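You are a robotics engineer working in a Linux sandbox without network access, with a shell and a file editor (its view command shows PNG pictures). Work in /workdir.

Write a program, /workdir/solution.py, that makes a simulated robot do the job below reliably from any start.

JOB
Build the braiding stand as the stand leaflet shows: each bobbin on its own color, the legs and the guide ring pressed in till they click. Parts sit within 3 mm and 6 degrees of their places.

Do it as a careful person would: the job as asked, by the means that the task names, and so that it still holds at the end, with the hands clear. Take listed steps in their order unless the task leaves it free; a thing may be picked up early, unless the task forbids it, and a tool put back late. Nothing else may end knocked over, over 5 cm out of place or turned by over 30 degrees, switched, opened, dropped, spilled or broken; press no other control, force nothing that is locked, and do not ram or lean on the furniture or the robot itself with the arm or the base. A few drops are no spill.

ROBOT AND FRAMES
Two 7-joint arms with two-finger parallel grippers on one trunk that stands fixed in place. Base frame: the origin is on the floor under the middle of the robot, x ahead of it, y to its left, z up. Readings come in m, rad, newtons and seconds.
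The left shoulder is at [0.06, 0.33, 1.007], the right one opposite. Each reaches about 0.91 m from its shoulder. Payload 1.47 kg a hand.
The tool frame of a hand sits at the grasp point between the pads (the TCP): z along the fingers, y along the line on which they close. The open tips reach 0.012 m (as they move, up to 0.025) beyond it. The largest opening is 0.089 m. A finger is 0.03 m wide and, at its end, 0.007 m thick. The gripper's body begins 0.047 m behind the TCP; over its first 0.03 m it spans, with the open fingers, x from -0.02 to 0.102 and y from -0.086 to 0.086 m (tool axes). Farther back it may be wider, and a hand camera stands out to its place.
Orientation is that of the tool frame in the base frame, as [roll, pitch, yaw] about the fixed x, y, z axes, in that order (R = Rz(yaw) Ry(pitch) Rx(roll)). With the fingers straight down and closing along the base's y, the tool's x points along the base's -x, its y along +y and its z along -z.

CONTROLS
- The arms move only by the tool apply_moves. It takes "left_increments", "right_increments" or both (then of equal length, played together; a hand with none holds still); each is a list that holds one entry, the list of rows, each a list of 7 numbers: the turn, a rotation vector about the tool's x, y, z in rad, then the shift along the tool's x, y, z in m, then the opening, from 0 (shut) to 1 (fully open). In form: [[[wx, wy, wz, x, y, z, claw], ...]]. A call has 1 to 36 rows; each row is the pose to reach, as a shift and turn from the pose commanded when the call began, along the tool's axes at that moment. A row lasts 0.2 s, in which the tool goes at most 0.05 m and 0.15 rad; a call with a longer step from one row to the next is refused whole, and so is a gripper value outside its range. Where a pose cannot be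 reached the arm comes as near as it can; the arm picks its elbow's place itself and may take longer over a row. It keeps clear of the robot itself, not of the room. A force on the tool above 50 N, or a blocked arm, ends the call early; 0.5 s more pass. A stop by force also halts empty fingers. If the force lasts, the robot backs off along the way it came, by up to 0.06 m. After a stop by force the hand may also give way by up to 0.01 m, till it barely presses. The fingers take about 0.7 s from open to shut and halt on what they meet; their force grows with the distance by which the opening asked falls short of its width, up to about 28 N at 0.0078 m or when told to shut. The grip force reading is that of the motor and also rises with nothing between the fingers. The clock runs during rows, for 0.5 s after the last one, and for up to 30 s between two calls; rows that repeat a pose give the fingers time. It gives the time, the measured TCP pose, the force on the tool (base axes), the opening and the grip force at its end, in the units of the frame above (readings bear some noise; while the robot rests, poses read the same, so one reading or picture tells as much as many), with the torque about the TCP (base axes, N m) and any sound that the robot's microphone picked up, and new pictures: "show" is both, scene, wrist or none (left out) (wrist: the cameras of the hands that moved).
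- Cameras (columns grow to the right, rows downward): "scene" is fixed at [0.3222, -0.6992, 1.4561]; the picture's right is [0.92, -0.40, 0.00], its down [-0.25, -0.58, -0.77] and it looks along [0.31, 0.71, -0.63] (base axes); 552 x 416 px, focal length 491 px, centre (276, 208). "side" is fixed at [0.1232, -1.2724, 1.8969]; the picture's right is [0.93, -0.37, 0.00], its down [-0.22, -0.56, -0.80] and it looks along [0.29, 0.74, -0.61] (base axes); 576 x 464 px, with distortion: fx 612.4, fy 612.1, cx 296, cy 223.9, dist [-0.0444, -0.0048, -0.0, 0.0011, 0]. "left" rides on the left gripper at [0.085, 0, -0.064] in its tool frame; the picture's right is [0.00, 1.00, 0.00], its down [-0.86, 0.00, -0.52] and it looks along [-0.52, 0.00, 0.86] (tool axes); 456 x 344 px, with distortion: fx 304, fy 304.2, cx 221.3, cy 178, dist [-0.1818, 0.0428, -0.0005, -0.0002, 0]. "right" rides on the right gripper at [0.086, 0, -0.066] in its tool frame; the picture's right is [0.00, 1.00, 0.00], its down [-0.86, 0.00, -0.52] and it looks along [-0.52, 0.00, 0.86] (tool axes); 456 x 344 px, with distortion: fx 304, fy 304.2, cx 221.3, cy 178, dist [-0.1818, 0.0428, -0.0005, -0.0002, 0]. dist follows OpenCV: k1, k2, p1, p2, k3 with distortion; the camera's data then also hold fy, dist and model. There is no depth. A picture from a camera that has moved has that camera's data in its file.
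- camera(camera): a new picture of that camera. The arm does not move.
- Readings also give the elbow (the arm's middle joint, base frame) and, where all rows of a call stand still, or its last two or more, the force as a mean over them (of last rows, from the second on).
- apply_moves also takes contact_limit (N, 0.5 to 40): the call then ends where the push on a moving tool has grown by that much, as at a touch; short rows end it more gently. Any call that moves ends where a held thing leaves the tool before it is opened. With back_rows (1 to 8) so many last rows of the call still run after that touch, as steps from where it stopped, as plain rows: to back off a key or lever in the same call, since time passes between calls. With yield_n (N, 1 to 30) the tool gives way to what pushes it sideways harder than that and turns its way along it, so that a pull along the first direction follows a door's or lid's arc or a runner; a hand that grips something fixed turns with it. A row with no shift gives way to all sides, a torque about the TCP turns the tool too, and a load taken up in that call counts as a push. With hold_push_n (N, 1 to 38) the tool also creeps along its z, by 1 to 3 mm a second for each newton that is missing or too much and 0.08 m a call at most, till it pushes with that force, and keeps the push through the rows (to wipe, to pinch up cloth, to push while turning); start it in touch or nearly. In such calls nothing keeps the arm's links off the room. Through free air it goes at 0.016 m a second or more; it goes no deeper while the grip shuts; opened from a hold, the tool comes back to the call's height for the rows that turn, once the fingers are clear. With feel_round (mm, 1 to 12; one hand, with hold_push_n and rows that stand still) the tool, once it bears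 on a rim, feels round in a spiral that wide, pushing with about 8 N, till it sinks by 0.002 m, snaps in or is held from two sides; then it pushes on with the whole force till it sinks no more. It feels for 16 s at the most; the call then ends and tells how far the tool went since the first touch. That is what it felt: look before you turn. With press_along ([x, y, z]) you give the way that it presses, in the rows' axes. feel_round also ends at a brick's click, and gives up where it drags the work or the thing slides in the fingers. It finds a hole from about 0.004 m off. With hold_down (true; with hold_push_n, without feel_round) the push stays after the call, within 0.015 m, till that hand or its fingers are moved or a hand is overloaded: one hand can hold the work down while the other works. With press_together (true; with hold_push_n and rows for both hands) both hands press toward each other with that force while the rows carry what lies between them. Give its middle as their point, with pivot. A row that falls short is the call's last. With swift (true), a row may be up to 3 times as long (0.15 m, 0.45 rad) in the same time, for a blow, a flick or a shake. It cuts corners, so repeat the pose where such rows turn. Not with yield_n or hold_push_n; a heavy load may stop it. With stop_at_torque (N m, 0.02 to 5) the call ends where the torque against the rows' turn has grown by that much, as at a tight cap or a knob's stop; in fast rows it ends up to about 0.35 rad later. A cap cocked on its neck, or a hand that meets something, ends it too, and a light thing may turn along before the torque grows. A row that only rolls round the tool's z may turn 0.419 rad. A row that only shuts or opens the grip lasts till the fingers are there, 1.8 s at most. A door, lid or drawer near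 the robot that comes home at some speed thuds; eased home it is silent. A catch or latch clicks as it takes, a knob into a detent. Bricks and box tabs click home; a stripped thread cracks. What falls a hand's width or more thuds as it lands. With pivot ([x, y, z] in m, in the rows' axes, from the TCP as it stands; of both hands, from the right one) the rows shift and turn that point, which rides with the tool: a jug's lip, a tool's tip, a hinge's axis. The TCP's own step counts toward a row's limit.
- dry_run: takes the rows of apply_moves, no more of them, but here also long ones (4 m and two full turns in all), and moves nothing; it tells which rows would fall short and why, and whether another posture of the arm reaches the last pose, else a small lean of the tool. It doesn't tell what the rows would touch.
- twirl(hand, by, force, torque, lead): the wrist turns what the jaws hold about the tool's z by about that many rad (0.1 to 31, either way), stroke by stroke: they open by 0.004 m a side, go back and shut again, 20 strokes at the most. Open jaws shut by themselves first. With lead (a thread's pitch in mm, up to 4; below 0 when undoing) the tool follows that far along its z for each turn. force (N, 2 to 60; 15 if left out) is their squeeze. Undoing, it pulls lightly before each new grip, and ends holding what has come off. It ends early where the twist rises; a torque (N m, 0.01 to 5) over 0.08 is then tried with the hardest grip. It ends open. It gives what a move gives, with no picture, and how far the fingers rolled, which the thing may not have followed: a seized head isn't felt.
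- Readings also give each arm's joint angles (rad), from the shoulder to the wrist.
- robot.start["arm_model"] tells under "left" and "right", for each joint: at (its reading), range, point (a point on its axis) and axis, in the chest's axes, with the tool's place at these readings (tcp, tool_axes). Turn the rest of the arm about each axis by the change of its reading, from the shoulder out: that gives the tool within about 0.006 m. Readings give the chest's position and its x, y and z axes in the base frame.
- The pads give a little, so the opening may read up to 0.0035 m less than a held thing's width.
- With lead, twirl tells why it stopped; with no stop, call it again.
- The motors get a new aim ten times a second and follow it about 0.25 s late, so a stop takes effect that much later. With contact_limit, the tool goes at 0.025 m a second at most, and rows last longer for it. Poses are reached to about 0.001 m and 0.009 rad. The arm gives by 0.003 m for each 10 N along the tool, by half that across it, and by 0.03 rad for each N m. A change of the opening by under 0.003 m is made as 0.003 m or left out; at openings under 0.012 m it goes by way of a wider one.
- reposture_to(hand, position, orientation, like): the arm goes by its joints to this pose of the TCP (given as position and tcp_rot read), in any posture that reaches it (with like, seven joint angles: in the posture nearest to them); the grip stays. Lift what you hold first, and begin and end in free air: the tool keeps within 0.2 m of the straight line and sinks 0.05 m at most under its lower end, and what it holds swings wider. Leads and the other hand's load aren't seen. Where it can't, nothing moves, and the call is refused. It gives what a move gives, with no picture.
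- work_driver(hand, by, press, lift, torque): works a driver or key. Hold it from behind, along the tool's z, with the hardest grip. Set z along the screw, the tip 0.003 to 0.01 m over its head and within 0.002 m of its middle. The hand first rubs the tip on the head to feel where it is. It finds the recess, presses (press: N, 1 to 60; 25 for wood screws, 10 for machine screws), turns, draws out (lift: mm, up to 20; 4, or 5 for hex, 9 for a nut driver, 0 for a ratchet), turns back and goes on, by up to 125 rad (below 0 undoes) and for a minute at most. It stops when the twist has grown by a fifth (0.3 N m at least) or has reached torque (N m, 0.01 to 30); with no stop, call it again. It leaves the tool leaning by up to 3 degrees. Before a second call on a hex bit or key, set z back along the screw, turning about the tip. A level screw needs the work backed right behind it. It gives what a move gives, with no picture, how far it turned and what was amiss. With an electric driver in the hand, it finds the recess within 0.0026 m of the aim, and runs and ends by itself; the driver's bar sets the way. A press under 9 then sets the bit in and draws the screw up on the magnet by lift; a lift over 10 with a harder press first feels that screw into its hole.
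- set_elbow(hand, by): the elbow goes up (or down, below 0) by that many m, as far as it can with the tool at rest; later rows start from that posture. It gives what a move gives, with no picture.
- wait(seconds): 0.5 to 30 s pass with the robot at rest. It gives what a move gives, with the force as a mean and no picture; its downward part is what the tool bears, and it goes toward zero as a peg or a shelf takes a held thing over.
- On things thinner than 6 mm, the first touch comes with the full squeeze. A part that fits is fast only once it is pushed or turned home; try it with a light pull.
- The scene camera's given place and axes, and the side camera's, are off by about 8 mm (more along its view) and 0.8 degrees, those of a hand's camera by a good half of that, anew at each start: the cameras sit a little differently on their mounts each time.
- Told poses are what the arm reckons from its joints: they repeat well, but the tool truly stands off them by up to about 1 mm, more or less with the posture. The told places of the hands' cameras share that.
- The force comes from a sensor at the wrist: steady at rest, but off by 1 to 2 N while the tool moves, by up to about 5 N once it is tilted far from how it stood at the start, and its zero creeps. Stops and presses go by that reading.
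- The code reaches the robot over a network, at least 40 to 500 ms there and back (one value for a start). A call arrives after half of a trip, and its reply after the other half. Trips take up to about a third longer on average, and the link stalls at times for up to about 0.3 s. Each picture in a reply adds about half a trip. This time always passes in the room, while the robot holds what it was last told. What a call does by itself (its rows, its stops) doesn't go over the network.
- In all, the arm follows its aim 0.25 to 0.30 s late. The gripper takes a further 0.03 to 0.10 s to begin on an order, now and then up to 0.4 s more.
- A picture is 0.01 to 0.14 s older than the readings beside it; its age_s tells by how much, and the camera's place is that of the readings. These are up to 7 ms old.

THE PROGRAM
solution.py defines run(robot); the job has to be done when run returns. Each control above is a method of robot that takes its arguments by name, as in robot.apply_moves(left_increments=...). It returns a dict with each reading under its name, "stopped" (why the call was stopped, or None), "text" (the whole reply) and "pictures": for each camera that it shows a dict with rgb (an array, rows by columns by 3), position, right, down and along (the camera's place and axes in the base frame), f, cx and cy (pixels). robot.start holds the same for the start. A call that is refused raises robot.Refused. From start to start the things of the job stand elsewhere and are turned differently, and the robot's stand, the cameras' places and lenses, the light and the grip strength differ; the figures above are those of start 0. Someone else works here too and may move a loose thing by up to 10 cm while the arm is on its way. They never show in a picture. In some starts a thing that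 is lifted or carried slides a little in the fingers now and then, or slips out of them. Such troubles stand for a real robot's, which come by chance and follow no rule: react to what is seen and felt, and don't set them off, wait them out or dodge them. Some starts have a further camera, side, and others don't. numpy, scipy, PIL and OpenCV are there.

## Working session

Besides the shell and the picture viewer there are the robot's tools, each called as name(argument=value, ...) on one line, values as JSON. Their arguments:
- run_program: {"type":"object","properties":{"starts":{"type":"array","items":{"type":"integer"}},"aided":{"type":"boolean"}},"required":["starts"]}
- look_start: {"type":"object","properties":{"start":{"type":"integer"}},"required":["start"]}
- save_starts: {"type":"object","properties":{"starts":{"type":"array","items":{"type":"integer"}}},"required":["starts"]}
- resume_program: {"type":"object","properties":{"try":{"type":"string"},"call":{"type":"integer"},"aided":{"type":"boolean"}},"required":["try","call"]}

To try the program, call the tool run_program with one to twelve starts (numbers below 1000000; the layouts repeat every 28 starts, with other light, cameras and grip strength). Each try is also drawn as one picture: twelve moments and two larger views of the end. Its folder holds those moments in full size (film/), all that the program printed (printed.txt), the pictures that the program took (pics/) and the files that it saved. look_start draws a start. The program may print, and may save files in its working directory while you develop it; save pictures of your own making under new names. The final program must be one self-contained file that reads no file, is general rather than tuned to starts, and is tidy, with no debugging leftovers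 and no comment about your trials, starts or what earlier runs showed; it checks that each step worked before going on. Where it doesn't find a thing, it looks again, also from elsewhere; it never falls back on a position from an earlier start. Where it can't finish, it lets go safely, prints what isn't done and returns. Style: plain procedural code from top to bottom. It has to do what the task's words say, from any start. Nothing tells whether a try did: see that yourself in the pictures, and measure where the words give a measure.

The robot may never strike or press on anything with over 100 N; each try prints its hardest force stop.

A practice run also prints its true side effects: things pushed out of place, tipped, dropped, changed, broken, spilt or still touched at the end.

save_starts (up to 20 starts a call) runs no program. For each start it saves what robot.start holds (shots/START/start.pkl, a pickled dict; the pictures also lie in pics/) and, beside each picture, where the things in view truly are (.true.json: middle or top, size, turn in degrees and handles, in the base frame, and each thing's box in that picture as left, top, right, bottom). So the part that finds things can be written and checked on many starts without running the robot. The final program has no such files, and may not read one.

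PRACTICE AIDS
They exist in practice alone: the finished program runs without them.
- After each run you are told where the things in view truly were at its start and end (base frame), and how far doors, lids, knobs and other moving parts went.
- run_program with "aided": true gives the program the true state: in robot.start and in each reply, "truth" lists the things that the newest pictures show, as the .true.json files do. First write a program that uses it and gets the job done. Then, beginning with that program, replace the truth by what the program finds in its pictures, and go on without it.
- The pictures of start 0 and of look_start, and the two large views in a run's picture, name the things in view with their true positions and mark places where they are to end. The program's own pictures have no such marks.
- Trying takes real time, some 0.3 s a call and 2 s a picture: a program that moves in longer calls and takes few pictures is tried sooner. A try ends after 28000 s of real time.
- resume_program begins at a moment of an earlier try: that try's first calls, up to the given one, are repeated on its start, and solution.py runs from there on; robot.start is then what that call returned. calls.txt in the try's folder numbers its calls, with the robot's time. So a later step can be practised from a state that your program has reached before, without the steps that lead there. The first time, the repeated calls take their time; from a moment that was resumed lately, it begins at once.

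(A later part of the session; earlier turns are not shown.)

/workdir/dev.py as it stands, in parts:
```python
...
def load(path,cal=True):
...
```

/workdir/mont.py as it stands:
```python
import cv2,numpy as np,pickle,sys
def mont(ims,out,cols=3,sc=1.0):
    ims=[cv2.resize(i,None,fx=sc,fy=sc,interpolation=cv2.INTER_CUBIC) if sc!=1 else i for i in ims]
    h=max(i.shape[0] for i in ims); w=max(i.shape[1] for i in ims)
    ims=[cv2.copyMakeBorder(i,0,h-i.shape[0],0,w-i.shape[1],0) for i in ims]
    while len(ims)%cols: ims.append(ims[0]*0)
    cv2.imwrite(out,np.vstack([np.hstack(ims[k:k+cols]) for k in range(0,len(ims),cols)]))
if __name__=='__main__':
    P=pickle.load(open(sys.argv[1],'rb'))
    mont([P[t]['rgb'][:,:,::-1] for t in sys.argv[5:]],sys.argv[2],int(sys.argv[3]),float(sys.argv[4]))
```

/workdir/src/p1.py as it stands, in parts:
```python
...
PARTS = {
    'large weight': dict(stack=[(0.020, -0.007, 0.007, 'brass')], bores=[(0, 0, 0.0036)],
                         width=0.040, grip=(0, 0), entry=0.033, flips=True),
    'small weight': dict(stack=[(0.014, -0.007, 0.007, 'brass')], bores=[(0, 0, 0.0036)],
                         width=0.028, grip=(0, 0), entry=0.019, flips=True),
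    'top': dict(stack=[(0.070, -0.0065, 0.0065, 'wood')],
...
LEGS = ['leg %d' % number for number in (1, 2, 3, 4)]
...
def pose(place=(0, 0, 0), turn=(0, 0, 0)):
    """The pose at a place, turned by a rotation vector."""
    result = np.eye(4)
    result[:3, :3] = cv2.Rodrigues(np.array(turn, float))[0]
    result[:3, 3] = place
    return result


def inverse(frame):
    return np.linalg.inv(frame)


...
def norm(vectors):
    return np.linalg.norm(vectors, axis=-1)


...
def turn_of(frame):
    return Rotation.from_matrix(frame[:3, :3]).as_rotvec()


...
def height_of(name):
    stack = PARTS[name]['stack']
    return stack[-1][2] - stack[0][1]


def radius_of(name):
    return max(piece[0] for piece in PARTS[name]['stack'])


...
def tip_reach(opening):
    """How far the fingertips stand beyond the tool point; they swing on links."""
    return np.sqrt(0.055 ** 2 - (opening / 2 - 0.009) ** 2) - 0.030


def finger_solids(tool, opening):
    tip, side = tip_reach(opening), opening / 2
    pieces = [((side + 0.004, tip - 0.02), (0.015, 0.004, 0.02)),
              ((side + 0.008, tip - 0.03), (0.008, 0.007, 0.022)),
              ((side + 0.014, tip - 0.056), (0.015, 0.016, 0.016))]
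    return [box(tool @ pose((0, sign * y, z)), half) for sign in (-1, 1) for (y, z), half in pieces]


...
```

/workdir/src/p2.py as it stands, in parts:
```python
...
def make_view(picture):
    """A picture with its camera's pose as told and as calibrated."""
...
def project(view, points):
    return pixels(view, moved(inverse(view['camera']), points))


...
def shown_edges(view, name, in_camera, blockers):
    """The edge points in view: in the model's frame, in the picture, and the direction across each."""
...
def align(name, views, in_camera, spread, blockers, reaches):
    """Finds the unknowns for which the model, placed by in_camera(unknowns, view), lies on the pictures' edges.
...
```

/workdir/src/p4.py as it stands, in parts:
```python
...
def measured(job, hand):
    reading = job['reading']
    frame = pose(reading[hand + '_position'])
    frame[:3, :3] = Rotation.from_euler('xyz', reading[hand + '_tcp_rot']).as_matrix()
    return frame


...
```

View /workdir/runs/015_start0/film.png

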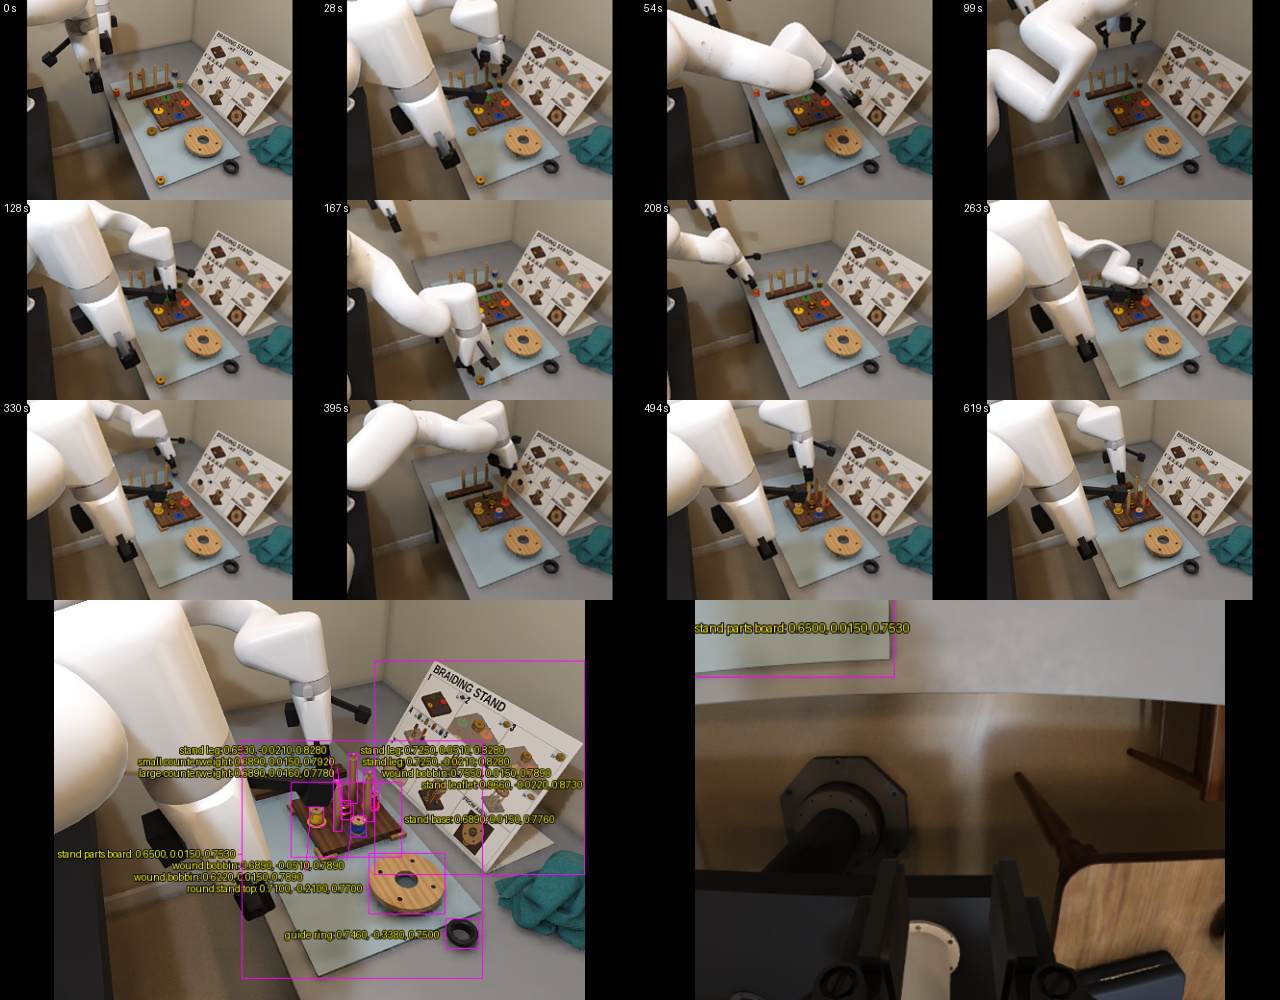

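```bash
cd /workdir && cut -c1-190 runs/015_start0/log.txt | sed -n '150,$p' | grep -v "plan \|set_fingers"; python - <<'E'
import pickle
D=pickle.load(open('runs/015_start0/data.pkl','rb'))
print({s['r']['stopped'][17:] for s in D['sends'] if s['r']['stopped']})
E
```

```text
 354.2     lower_onto l [ 0.6824 -0.0444  0.8114] lag [ -1.6   0.7 -19.5] F [-0.3  0.9  5.6] op 0.0292  stopped in row 5 (left hand): it sank and bears again, or is held from two sides; the 
 355.0     relax l [ 0.6824 -0.044   0.8158] lag [0.4 0.2 0.7] F [ 2.9 -1.5 -0.6] op 0.0292   
 356.1     relax l [ 0.6831 -0.0444  0.8152] lag [0.2 0.5 0.1] F [ 0.5  0.5 -0.9] op 0.0292   
 357.2     bear_down l [ 0.6827 -0.0442  0.812 ] lag [-0.1  0.6 -0.1] F [ 0.5  0.1 -0.1] op 0.0292   
 358.3     bear_down l [ 0.683  -0.0444  0.811 ] lag [-0.1  0.6  1.9] F [-0.6  1.4  3.1] op 0.0292   
 359.6     bear_down l [ 0.6835 -0.0447  0.811 ] lag [0.7 0.  4.8] F [0.7 0.7 5.7] op 0.0292   
 360.6     bear_down l [ 0.6835 -0.0449  0.8111] lag [ 1.  -0.6  7. ] F [-1.5  2.   9. ] op 0.0292   
 361.5     bear_down l [ 0.6828 -0.0443  0.8112] lag [-0.1  0.6  0.2] F [1.  0.  0.5] op 0.0292   
 361.5   lowered True [-0.5  0.5 -1.3]
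 363.7   judge in_seat blue bobbin 0.72 [-0.6 -0.3 -0.9]
 363.7 CHOOSE leg 1 right seat 1.9s
 380.9   judge look_again leg 1 0.68 [1.1 0.9 1. ]
 380.9   look True [0.56   0.1849 0.8232] 0.1 truth stand leg err [-0.  -0.1  0.2] tilt 0 0.0s
 388.4     feel_to r [0.5547 0.1815 0.8805] lag [0.9 0.2 0.1] F [-0.2 -0.4 -0.4] op 0.03   
 396.1   align look_in_hand leg 1 [  2.1   0.5  -0.9   1.9 -16.4   0.7] [0.71]
 396.1   align fit base [-0.8 -0.4 -0.   0.   0.  -4. ] [0.91]
 396.1   in hand truth stand leg err [0.5 0.6 1.8] tilt 0 stand [0.6887 0.014  0.7704]
 399.2     feel_to r [ 0.7173 -0.0253  0.898 ] lag [ 0.2 -0.2 18.7] F [ 0.  -0.5 -0.6] op 0.016  stopped in row 3 (right hand): the force on the tool changed by as much as was asked; the com
 417.2     lower_onto r [ 0.7169 -0.0249  0.8855] lag [ -0.4   0.4 -12.5] F [-0.1 -0.3  7. ] op 0.016   
 418.0     relax r [ 0.7157 -0.0251  0.8856] lag [-1.  -0.3 -4.4] F [ 2.  -0.3  2. ] op 0.016   
 418.9     relax r [ 0.7159 -0.0249  0.8857] lag [-1.4 -0.2 -5.8] F [ 1.6 -0.5  2.8] op 0.016   
 419.7     relax r [ 0.7157 -0.0248  0.8858] lag [-2.1 -0.1 -7.7] F [ 2.  -0.9  0.5] op 0.016   
 419.7   lowered True [-0.9  0.2  2.6]
 420.8     bear_down r [ 0.716  -0.0244  0.8857] lag [-2.3  0.5 -4.8] F [ 0.3 -1.1  4.1] op 0.016   
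 421.8     bear_down r [ 0.7161 -0.0246  0.8856] lag [-1.9  0.8 -1.9] F [-0.8 -1.1  7.1] op 0.016   
 422.8     bear_down r [ 0.717  -0.025   0.8843] lag [-0.4  0.7 -0.2] F [3.7 0.3 8.1] op 0.016 snap  
 423.7     bear_down r [ 0.717  -0.0249  0.8844] lag [-0.8 -0.2 -7.6] F [ 7.1  1.1 -0.5] op 0.016   
 424.5     relax r [ 0.7183 -0.0244  0.8845] lag [-2.2 -0.3 -7.5] F [ 3.6 -0.3  0. ] op 0.016   
 425.4     relax r [ 0.7187 -0.0244  0.8845] lag [-3.1 -0.4 -7.8] F [-0.4 -0.4  0.8] op 0.016   
 427.6     move r [ 0.6978 -0.0331  0.933 ] lag [-1.3  0.2 -7.4] F [ 0.  -0.3  0.1] op 0.0296   [-2.224, -0.695, 2.471, 1.419, 0.552, 0.841, -0.297]
 428.4   judge in_seat leg 1 0.71 [0.5 0.4 0.5]
 428.4 CHOOSE leg 2 left seat 1.7s
 444.5   judge look_again leg 2 0.81 [ 0.8 -0.4  1.2]
 444.5   look True [0.6204 0.1842 0.8243] 0.1 truth stand leg err [ 0.4 -0.8  1.3] tilt 0 0.0s
 451.3     feel_to l [0.6172 0.1847 0.8826] lag [0.4 0.  0.1] F [0.8 0.  0.4] op 0.0296   
 458.2   align look_in_hand leg 2 [ 1.2  0.2 -0.5  2.1 -1.5  0.4] [0.74]
 458.2   align fit base [ 0.1 -0.5  0.2  0.   0.   0.9] [0.94]
 458.2   in hand truth stand leg err [ 1.4 -0.9  2. ] tilt 0 stand [0.6892 0.0141 0.7715]
 461.4     feel_to l [0.7221 0.0522 0.8995] lag [ 0.6 -0.1 17.2] F [ 0.7  0.  -0.8] op 0.016  stopped in row 4 (left hand): the force on the tool changed by as much as was asked; the command
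 467.7     lower_onto l [0.722  0.0528 0.8872] lag [ -0.1   0.6 -12.3] F [1.1 0.7 6.5] op 0.0156 snap stopped in row 5 (left hand): it sank and bears again, or is held from two sides; the co
 468.6     relax l [0.7212 0.0531 0.8875] lag [-1.   0.1 -3.5] F [ 4.2 -2.3 -4.3] op 0.0156   
 469.4     relax l [0.7219 0.0532 0.8872] lag [-1.7  1.1 -1.2] F [ 1.3  0.3 -3.3] op 0.0156   
 470.2     relax l [0.7222 0.0531 0.8872] lag [-1.6  0.9  0.8] F [-1.8  1.6 -1.1] op 0.0156   
 471.1     relax l [0.7221 0.0532 0.8872] lag [-0.7  0.4  1.6] F [-0.6  0.9  0.5] op 0.0156   
 471.1   lowered True [1.2 0.5 0.9]
 473.1   judge in_seat leg 2 0.75 [0.5 0.4 1. ]
 473.1 CHOOSE leg 3 left seat 1.8s
 480.6   judge look_again leg 3 0.79 [1.4 0.1 0.8]
 480.6   look True [0.681  0.184  0.8237] 0.1 truth stand leg err [ 1.  -1.   0.7] tilt 0 0.0s
 488.4     feel_to l [0.6781 0.1849 0.8818] lag [ 0.6 -0.1 -0.1] F [0.6 0.1 0.2] op 0.0296   
 494.6   align look_in_hand leg 3 [-0.8  0.  -0.7  7.1 -0.   1.3] [0.71]
 494.6   align fit base [-0.2  0.9 -0.   0.   0.   3.6] [0.94]
 494.6   in hand truth stand leg err [0.5 0.3 0.8] tilt 1 stand [0.689  0.015  0.7715]
 498.3     feel_to l [ 0.6517 -0.0205  0.888 ] lag [ 0.4 -0.6  5.7] F [0.8 0.3 0.8] op 0.016  stopped in row 6 (left hand): the force on the tool changed by as much as was asked; the command
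 498.3   lowered True [ 0.4 -0.7  1.7]
 499.4     bear_down l [ 0.6517 -0.0201  0.8879] lag [0.  0.3 2.9] F [ 0.3 -0.1  3.9] op 0.016   
 500.4     bear_down l [ 0.6516 -0.0203  0.8878] lag [0.1 0.5 5.8] F [-0.1  0.9  7.2] op 0.016   
 501.4     bear_down l [ 0.6522 -0.0206  0.8878] lag [0.9 0.1 8.8] F [-0.6  1.1 10.3] op 0.016   
 502.5     bear_down l [ 0.6524 -0.0205  0.888 ] lag [ 2.  -0.1 11.8] F [ 0.6  0.4 13.1] op 0.016   
 503.5     bear_down l [ 0.6525 -0.0207  0.888 ] lag [ 2.7 -0.4 13.7] F [ 0.4  0.7 14.1] op 0.016   
 504.6     bear_down l [ 0.6521 -0.0206  0.8879] lag [ 3.1 -0.7 15.1] F [ 0.7  0.9 15.6] op 0.016   
 505.6     bear_down l [ 0.6516 -0.0193  0.8879] lag [-0.1  1.2  0. ] F [ 0.6 -0.6  0.1] op 0.016   
 507.8   judge in_seat leg 3 0.74 [ 0.2 -0.2  1.1]
 513.8     feel_to l [ 0.6504 -0.0197  0.917 ] lag [-0.7  0.3  0.1] F [0.8 0.1 0. ] op 0.0208   
 516.0     feel_to l [ 0.6515 -0.0204  0.9167] lag [ 1.1 -0.6 11.8] F [ 0.9 -0.1  0.3] op 0.008  stopped in row 3 (left hand): the force on the tool changed by as much as was asked; the comm
 517.1     bear_down l [ 0.6516 -0.0205  0.9166] lag [ 0.1 -0.   2.9] F [0.9 0.1 3.7] op 0.008   
 518.1     bear_down l [ 0.6515 -0.0207  0.9165] lag [ 0.  -0.3  5.8] F [0.9 0.2 6.9] op 0.008   
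 519.1     bear_down l [ 0.6523 -0.0203  0.9164] lag [ 0.8 -0.2  8.7] F [0.4 0.1 9.8] op 0.008   
 520.2     bear_down l [ 0.6518 -0.0206  0.9164] lag [ 1.1 -0.4 11.7] F [ 1.  -0.2 12.6] op 0.008   
 521.2     bear_down l [ 0.6519 -0.0207  0.9149] lag [ 1.3 -0.6 13.2] F [ 0.1  1.1 14.8] op 0.008 snap  
 522.2     bear_down l [ 0.6511 -0.0198  0.9151] lag [-0.4  0.6  0.2] F [1.3 0.  0.5] op 0.008   
 524.3 CHOOSE leg 4 left seat 1.4s
 531.2   judge look_again leg 4 0.78 [ 1.7 -0.7  0.9]
 531.2   look True [0.7405 0.1842 0.8234] 0.2 truth stand leg err [ 0.5 -0.8  0.4] tilt 0 0.0s
 538.7     feel_to l [0.7375 0.1858 0.881 ] lag [ 0.6  0.6 -0.6] F [ 0.3 -0.4 -0.1] op 0.03   
 546.0   align look_in_hand leg 4 [ 0.3 -0.5 -0.1  6.7 33.2  1.1] [0.59]
 546.0   align fit base [ 0.  -0.3  0.2  0.   0.   0.9] [0.93]
 546.0   in hand truth stand leg err [ 1.8 -0.6  1.2] tilt 1 stand [0.689  0.0147 0.7717]
 549.2     feel_to l [0.6502 0.052  0.9002] lag [-0.1 -0.1 17.7] F [1. 0. 0.] op 0.016  stopped in row 4 (left hand): the force on the tool changed by as much as was asked; the commanded pos
 566.4     lower_onto l [0.6513 0.0509 0.8987] lag [ 1.1 -1.1 -1.5] F [1.2 0.  7.7] op 0.016   
 567.3     relax l [0.6509 0.0509 0.8987] lag [ 0.1 -0.9 -5.8] F [ 2.6 -0.2  2.9] op 0.016   
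 568.1     relax l [0.6506 0.0511 0.8989] lag [-1.1 -0.6 -7.4] F [ 2.  -0.3  2.4] op 0.016   
 568.9     relax l [0.6504 0.0518 0.8988] lag [-1.9  0.2 -9. ] F [ 1.3 -0.7  1.2] op 0.016   
 568.9   lowered False [ 0.2 -0.1 12.3]
 569.8     move l [0.6484 0.0521 0.9027] lag [-1.9  0.  -9.3] F [ 1.1 -0.3 -0.4] op 0.016   [0.25, 0.579, 0.251, 1.484, -0.171, 0.96, 0.108]
 570.8   align look_in_hand leg 4 [ -0.4   0.9  -0.2   1.2 -28.7   0.2] [0.51]
 570.8   align fit base [-0.  -0.3 -0.1  0.   0.   0.3] [0.93]
 570.8   in hand truth stand leg err [ 1.4 -1.2 -0.2] tilt 3 stand [0.689  0.0144 0.7716]
 574.0     feel_to l [0.6507 0.0524 0.8987] lag [ 0.1 -0.2 16.6] F [ 1.1 -0.1  0.4] op 0.016  stopped in row 4 (left hand): the force on the tool changed by as much as was asked; the command
 591.3     lower_onto l [0.6516 0.0521 0.8974] lag [ 0.9 -0.3 -1.3] F [ 1.1 -0.5  7.8] op 0.016   
 592.1     relax l [0.6512 0.0521 0.8974] lag [-0.4  0.1 -4.5] F [ 2.1 -0.8  2.8] op 0.016   
 593.0     relax l [0.651  0.0522 0.8975] lag [-1.   0.4 -5.9] F [ 1.3 -0.6  2.7] op 0.016   
 593.0   lowered False [ 0.7 -0.7 11.4]
 593.8     move l [0.6485 0.0534 0.9046] lag [-2.1  0.8 -7. ] F [ 1.  -0.7 -0.3] op 0.016   [0.246, 0.564, 0.248, 1.51, -0.164, 0.93, 0.084]
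 594.6   align look_in_hand leg 4 [-0.6 -0.   0.5  3.7 29.6  0.6] [0.55]
 594.6   align fit base [-0.2  0.   0.1  0.   0.  -0.3] [0.94]
 594.6   in hand truth stand leg err [ 2.9 -1.3 -2.2] tilt 3 stand [0.6888 0.0144 0.7717]
 598.0     feel_to l [0.6518 0.0518 0.8975] lag [ 0.5 -0.4 14.6] F [1.  0.  0.9] op 0.016  stopped in row 4 (left hand): the force on the tool changed by as much as was asked; the commanded 
 615.2     lower_onto l [0.6524 0.0521 0.8963] lag [ 0.6  0.3 -1.2] F [ 1.2 -0.7  7.8] op 0.016   
 616.0     relax l [0.6519 0.0523 0.8964] lag [-0.6  0.3 -4.6] F [ 1.7 -0.5  3.2] op 0.016   
 616.9     relax l [0.6513 0.0524 0.8964] lag [-1.5  0.4 -6.5] F [ 2.  -0.9  1.7] op 0.016   
 616.9   lowered False [ 0.1 -0.   9.5]
 617.7     move l [0.649  0.0538 0.9042] lag [-2.3  1.6 -8.2] F [1.3 0.  0.2] op 0.016   [0.248, 0.59, 0.248, 1.457, -0.148, 0.988, 0.061]
 618.5 SETBACK it did not go into its seat
{'(left hand): it sank and bears again, or is held from two sides; the commanded pose is now the measured one', "(right hand): the force on the tool changed by as much as was asked; the commanded pose now lies on the row's line, as far along as the tool got", "(left hand): the force on the tool changed by as much as was asked; the commanded pose now lies on the row's line, as far along as the tool got", '(right hand): it sank and bears again, or is held from two sides; the commanded pose is now the measured one'}
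```

```bash
cd /workdir && cat > d2.py <<'E'
from dev import *
import dev
def views(path,tag=None):
    D=pickle.load(open(path+'/data.pkl','rb')); out=[]
    for v in D['views']:
        if tag and v['tag']!=tag: continue
        w=make_view(v['pic']); w.update({k:v[k] for k in v if k!='pic'}); w.update(fingers=finger_solids(v['tool'],v['opening'])); w['camera']=w['told']@v['mount']; w['raw']=v['pic']['rgb']; out.append(w)
    return out
def up(v,sc,gamma=.7):
    return cv2.resize((255*(np.asarray(v['raw'])/255.)**gamma).astype(np.uint8)[:,:,::-1],None,fx=sc,fy=sc,interpolation=cv2.INTER_CUBIC)
def dots(im,v,name,frame,sc,col=(255,0,255)):
    p=shown_edges(v,name,inverse(v['camera'])@frame,[])[1]
    for q in p:
        x,y=((q+.5)*sc-.5).round().astype(int)
        if 0<=x<im.shape[1]-1 and 0<=y<im.shape[0]-1: im[y:y+2,x:x+2]=col
    return im
E
python - <<'E'
from d2 import *
V=[v for v in views('runs/015_start0','look_in_hand') if v['held'][0] in LEGS]
ims=[]
for v in V[:4]:
    n,g=v['held']; f=v['tool']@g
    a=up(v,4); b=dots(a.copy(),v,n,f,4); c=(project(v,[(f@pose((0,0,-.01)))[:3,3]])[0]+.5)*4
    ims+=[cv2.getRectSubPix(i,(300,640),(float(c[0]),float(c[1]))) for i in (a,b)]
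mont(ims,'v/m.png',4)
E
```

```text
(no output)
```

View /workdir/v/m.png

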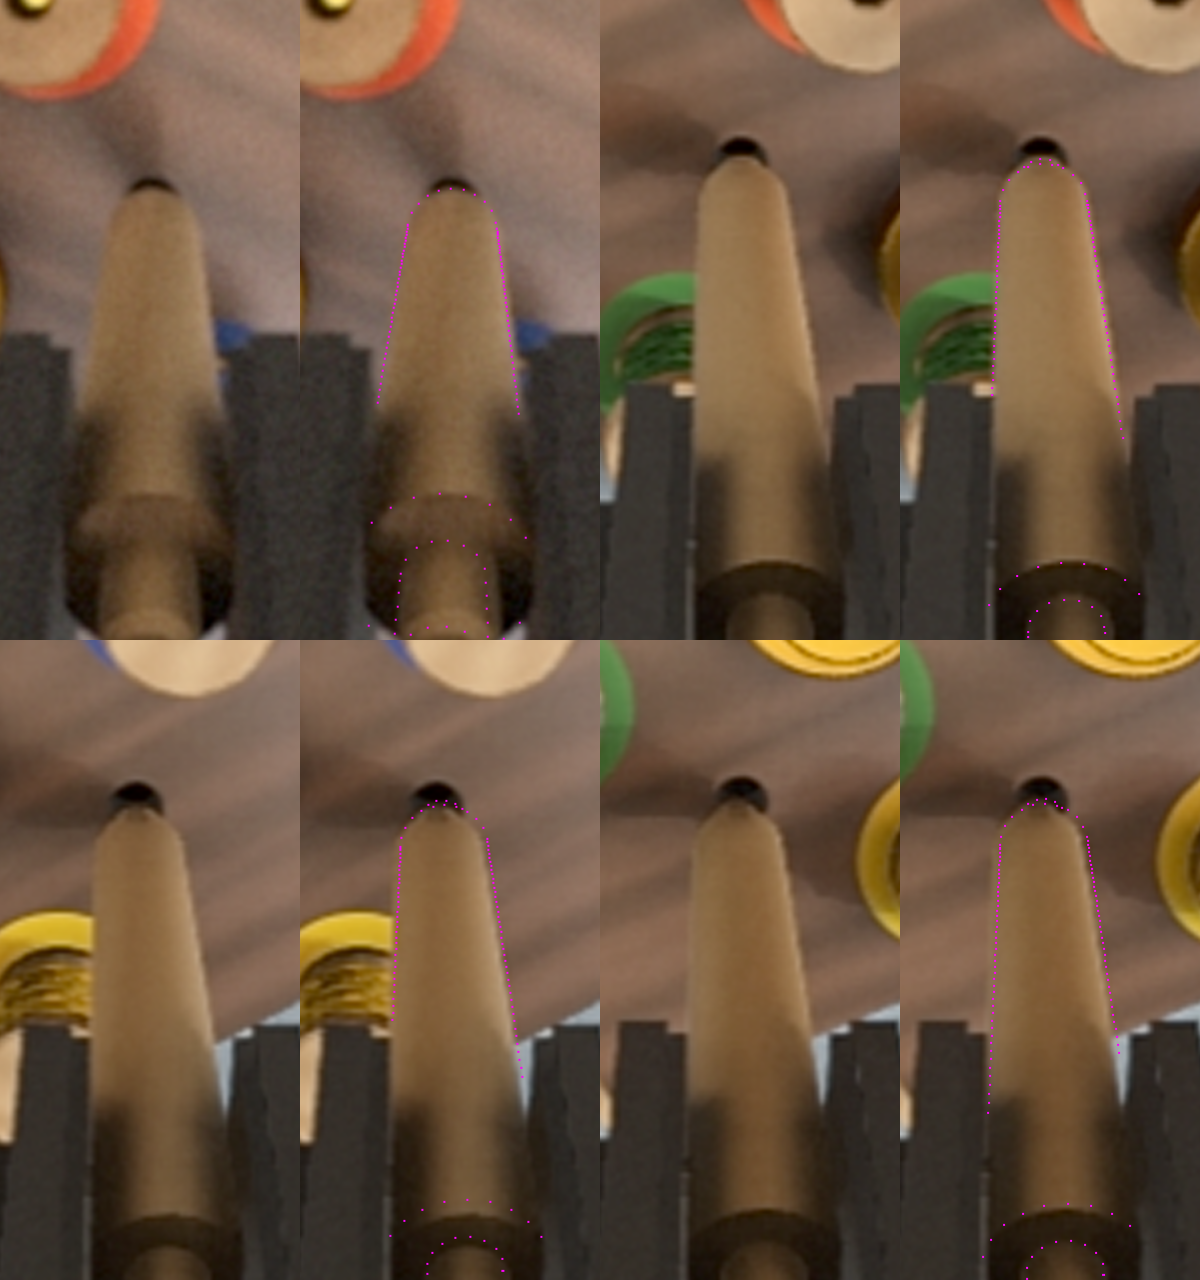

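```bash
cd /workdir && python - <<'E'
from d2 import *
D=pickle.load(open('runs/015_start0/data.pkl','rb'))
L=[]
for s in D['sends']:
    h=s['hand']; m=measured(dict(reading=s['r']),h); lag=np.r_[(m-s['end'])[:3,3]*1000,turn_of(m@inverse(s['end']))*1000]
    if s['who']=='move' and norm(lag[:3])<3: L.append(lag)
L=np.array(L); print(len(L),L.mean(0),L.std(0),np.abs(L).max(0)); print([round(np.corrcoef(L[1:,k],L[:-1,k])[0,1],2) for k in range(6)])
V=views('runs/015_start0','look_in_hand')
def inhand(v,reaches,nuis=.0003):
    name,grasp=v['held']; tool=v['tool']
    pinch = pose((0, 0, tip_reach(PARTS[name]['width']) - 0.008))
    slid=lambda c: pinch @ pose(c[:3], c[3:6]) @ inverse(pinch) @ grasp
    r,h=radius_of(name),height_of(name)/2
    c,(s,)=align(name,[v],lambda c,view: inverse(view['camera'])@tool@slid(c)@np.diag([1+c[6]/r,1+c[6]/r,1+c[7]/h,1]),(0.0015,0.0005,0.0007,0.004,0.015,0.004,nuis,nuis),[],reaches)
    return (c*1000).round(1),round(s,2)
for v in V:
    print('%-13s'%v['held'][0],v['hand'][0],*inhand(v,(10,7,4,3,2,2)),'|',*inhand(v,(4,3,2,2)))
ims=[]
for v in [V[k] for k in (0,2,3,4,5,6)]:
    n,g=v['held']; f=v['tool']@g
    a=up(v,3,.6); b=dots(a.copy(),v,n,f,3); c=(project(v,[f[:3,3]])[0]+.5)*3
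    ims+=[cv2.getRectSubPix(i,(380,380),(float(c[0]),float(c[1]))) for i in (a,b)]
mont(ims,'v/m.png',4)
E
```

```text
152 [-0.01   0.024  0.075  0.032  0.171 -0.43 ] [0.536 0.537 0.684 2.493 2.655 2.265] [1.8   1.702 2.6   7.319 8.786 6.463]
[np.float64(0.2), np.float64(0.17), np.float64(0.15), np.float64(0.34), np.float64(0.26), np.float64(0.24)]
large weight  l [-0.1  0.6  0.1 -0.9 -9.  -0.1 -0.  -0.6] 0.84 | [-0.1  0.6  0.1 -0.9 -9.  -0.1 -0.  -0.6] 0.84
large weight  l [-0.5 -0.2 -0.  -0.3 -5.1 -0.1  0.1 -0.5] 0.82 | [-0.5 -0.2 -0.  -0.3 -5.1 -0.1  0.1 -0.5] 0.82
small weight  r [-1.9  0.4  0.1 -0.5  7.5 -0.1 -0.4 -0.3] 0.58 | [-1.9  0.4  0.1 -0.6  7.3 -0.1 -0.4 -0.3] 0.58
red bobbin    r [ 0.1  1.1  0.4  0.2 -9.   0.1 -0.2 -0.1] 0.62 | [ 0.1  1.1  0.4  0.1 -8.9  0.1 -0.2 -0.1] 0.62
green bobbin  l [-0.8  1.4  0.3 -0.2 19.2  0.7 -0.7 -0.1] 0.83 | [-0.8  1.4  0.3 -0.2 19.2  0.7 -0.7 -0.1] 0.83
yellow bobbin l [-0.6  0.3  0.4 -0.7  5.8 -0.  -0.2 -0.3] 0.57 | [-0.6  0.3  0.4 -0.7  6.  -0.  -0.2 -0.3] 0.57
blue bobbin   l [-0.   0.1  0.4 -1.  -6.1 -0.3 -0.4 -0.1] 0.54 | [-0.1 -0.4  0.2  1.7 -5.6  0.5 -0.1 -0.1] 0.57
leg 1         r [  0.8   0.5   0.1   2.1 -15.    0.8   0.2  -0. ] 0.74 | [  0.8   0.5   0.1   2.1 -15.2   0.8   0.2  -0. ] 0.74
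leg 2         l [ 0.5  0.2  0.2  1.7 -0.9  0.3  0.2 -0.1] 0.76 | [ 0.5  0.2  0.2  1.8 -1.   0.3  0.2 -0.1] 0.76
leg 3         l [-1.3 -0.  -0.3  6.8  0.8  1.2  0.1  0. ] 0.72 | [-1.3 -0.  -0.2  6.6 -0.   1.2  0.1 -0. ] 0.71
leg 4         l [-0.5 -0.4  0.1  5.8 -3.7  1.   0.3 -0.1] 0.67 | [-0.4 -0.4  0.1  5.8 -3.8  1.   0.3 -0.1] 0.66
leg 4         l [ -0.5   0.9   0.1   1.9 -18.4   0.3  -0.   -0.1] 0.5 | [ 0.5  0.6  0.1  2.  11.1  0.3 -0.2  0. ] 0.45
leg 4         l [ 0.2 -0.1 -0.1  2.9 25.3  0.5 -0.2  0.1] 0.57 | [ 0.2 -0.1 -0.1  2.7 25.3  0.4 -0.2  0.1] 0.57
```

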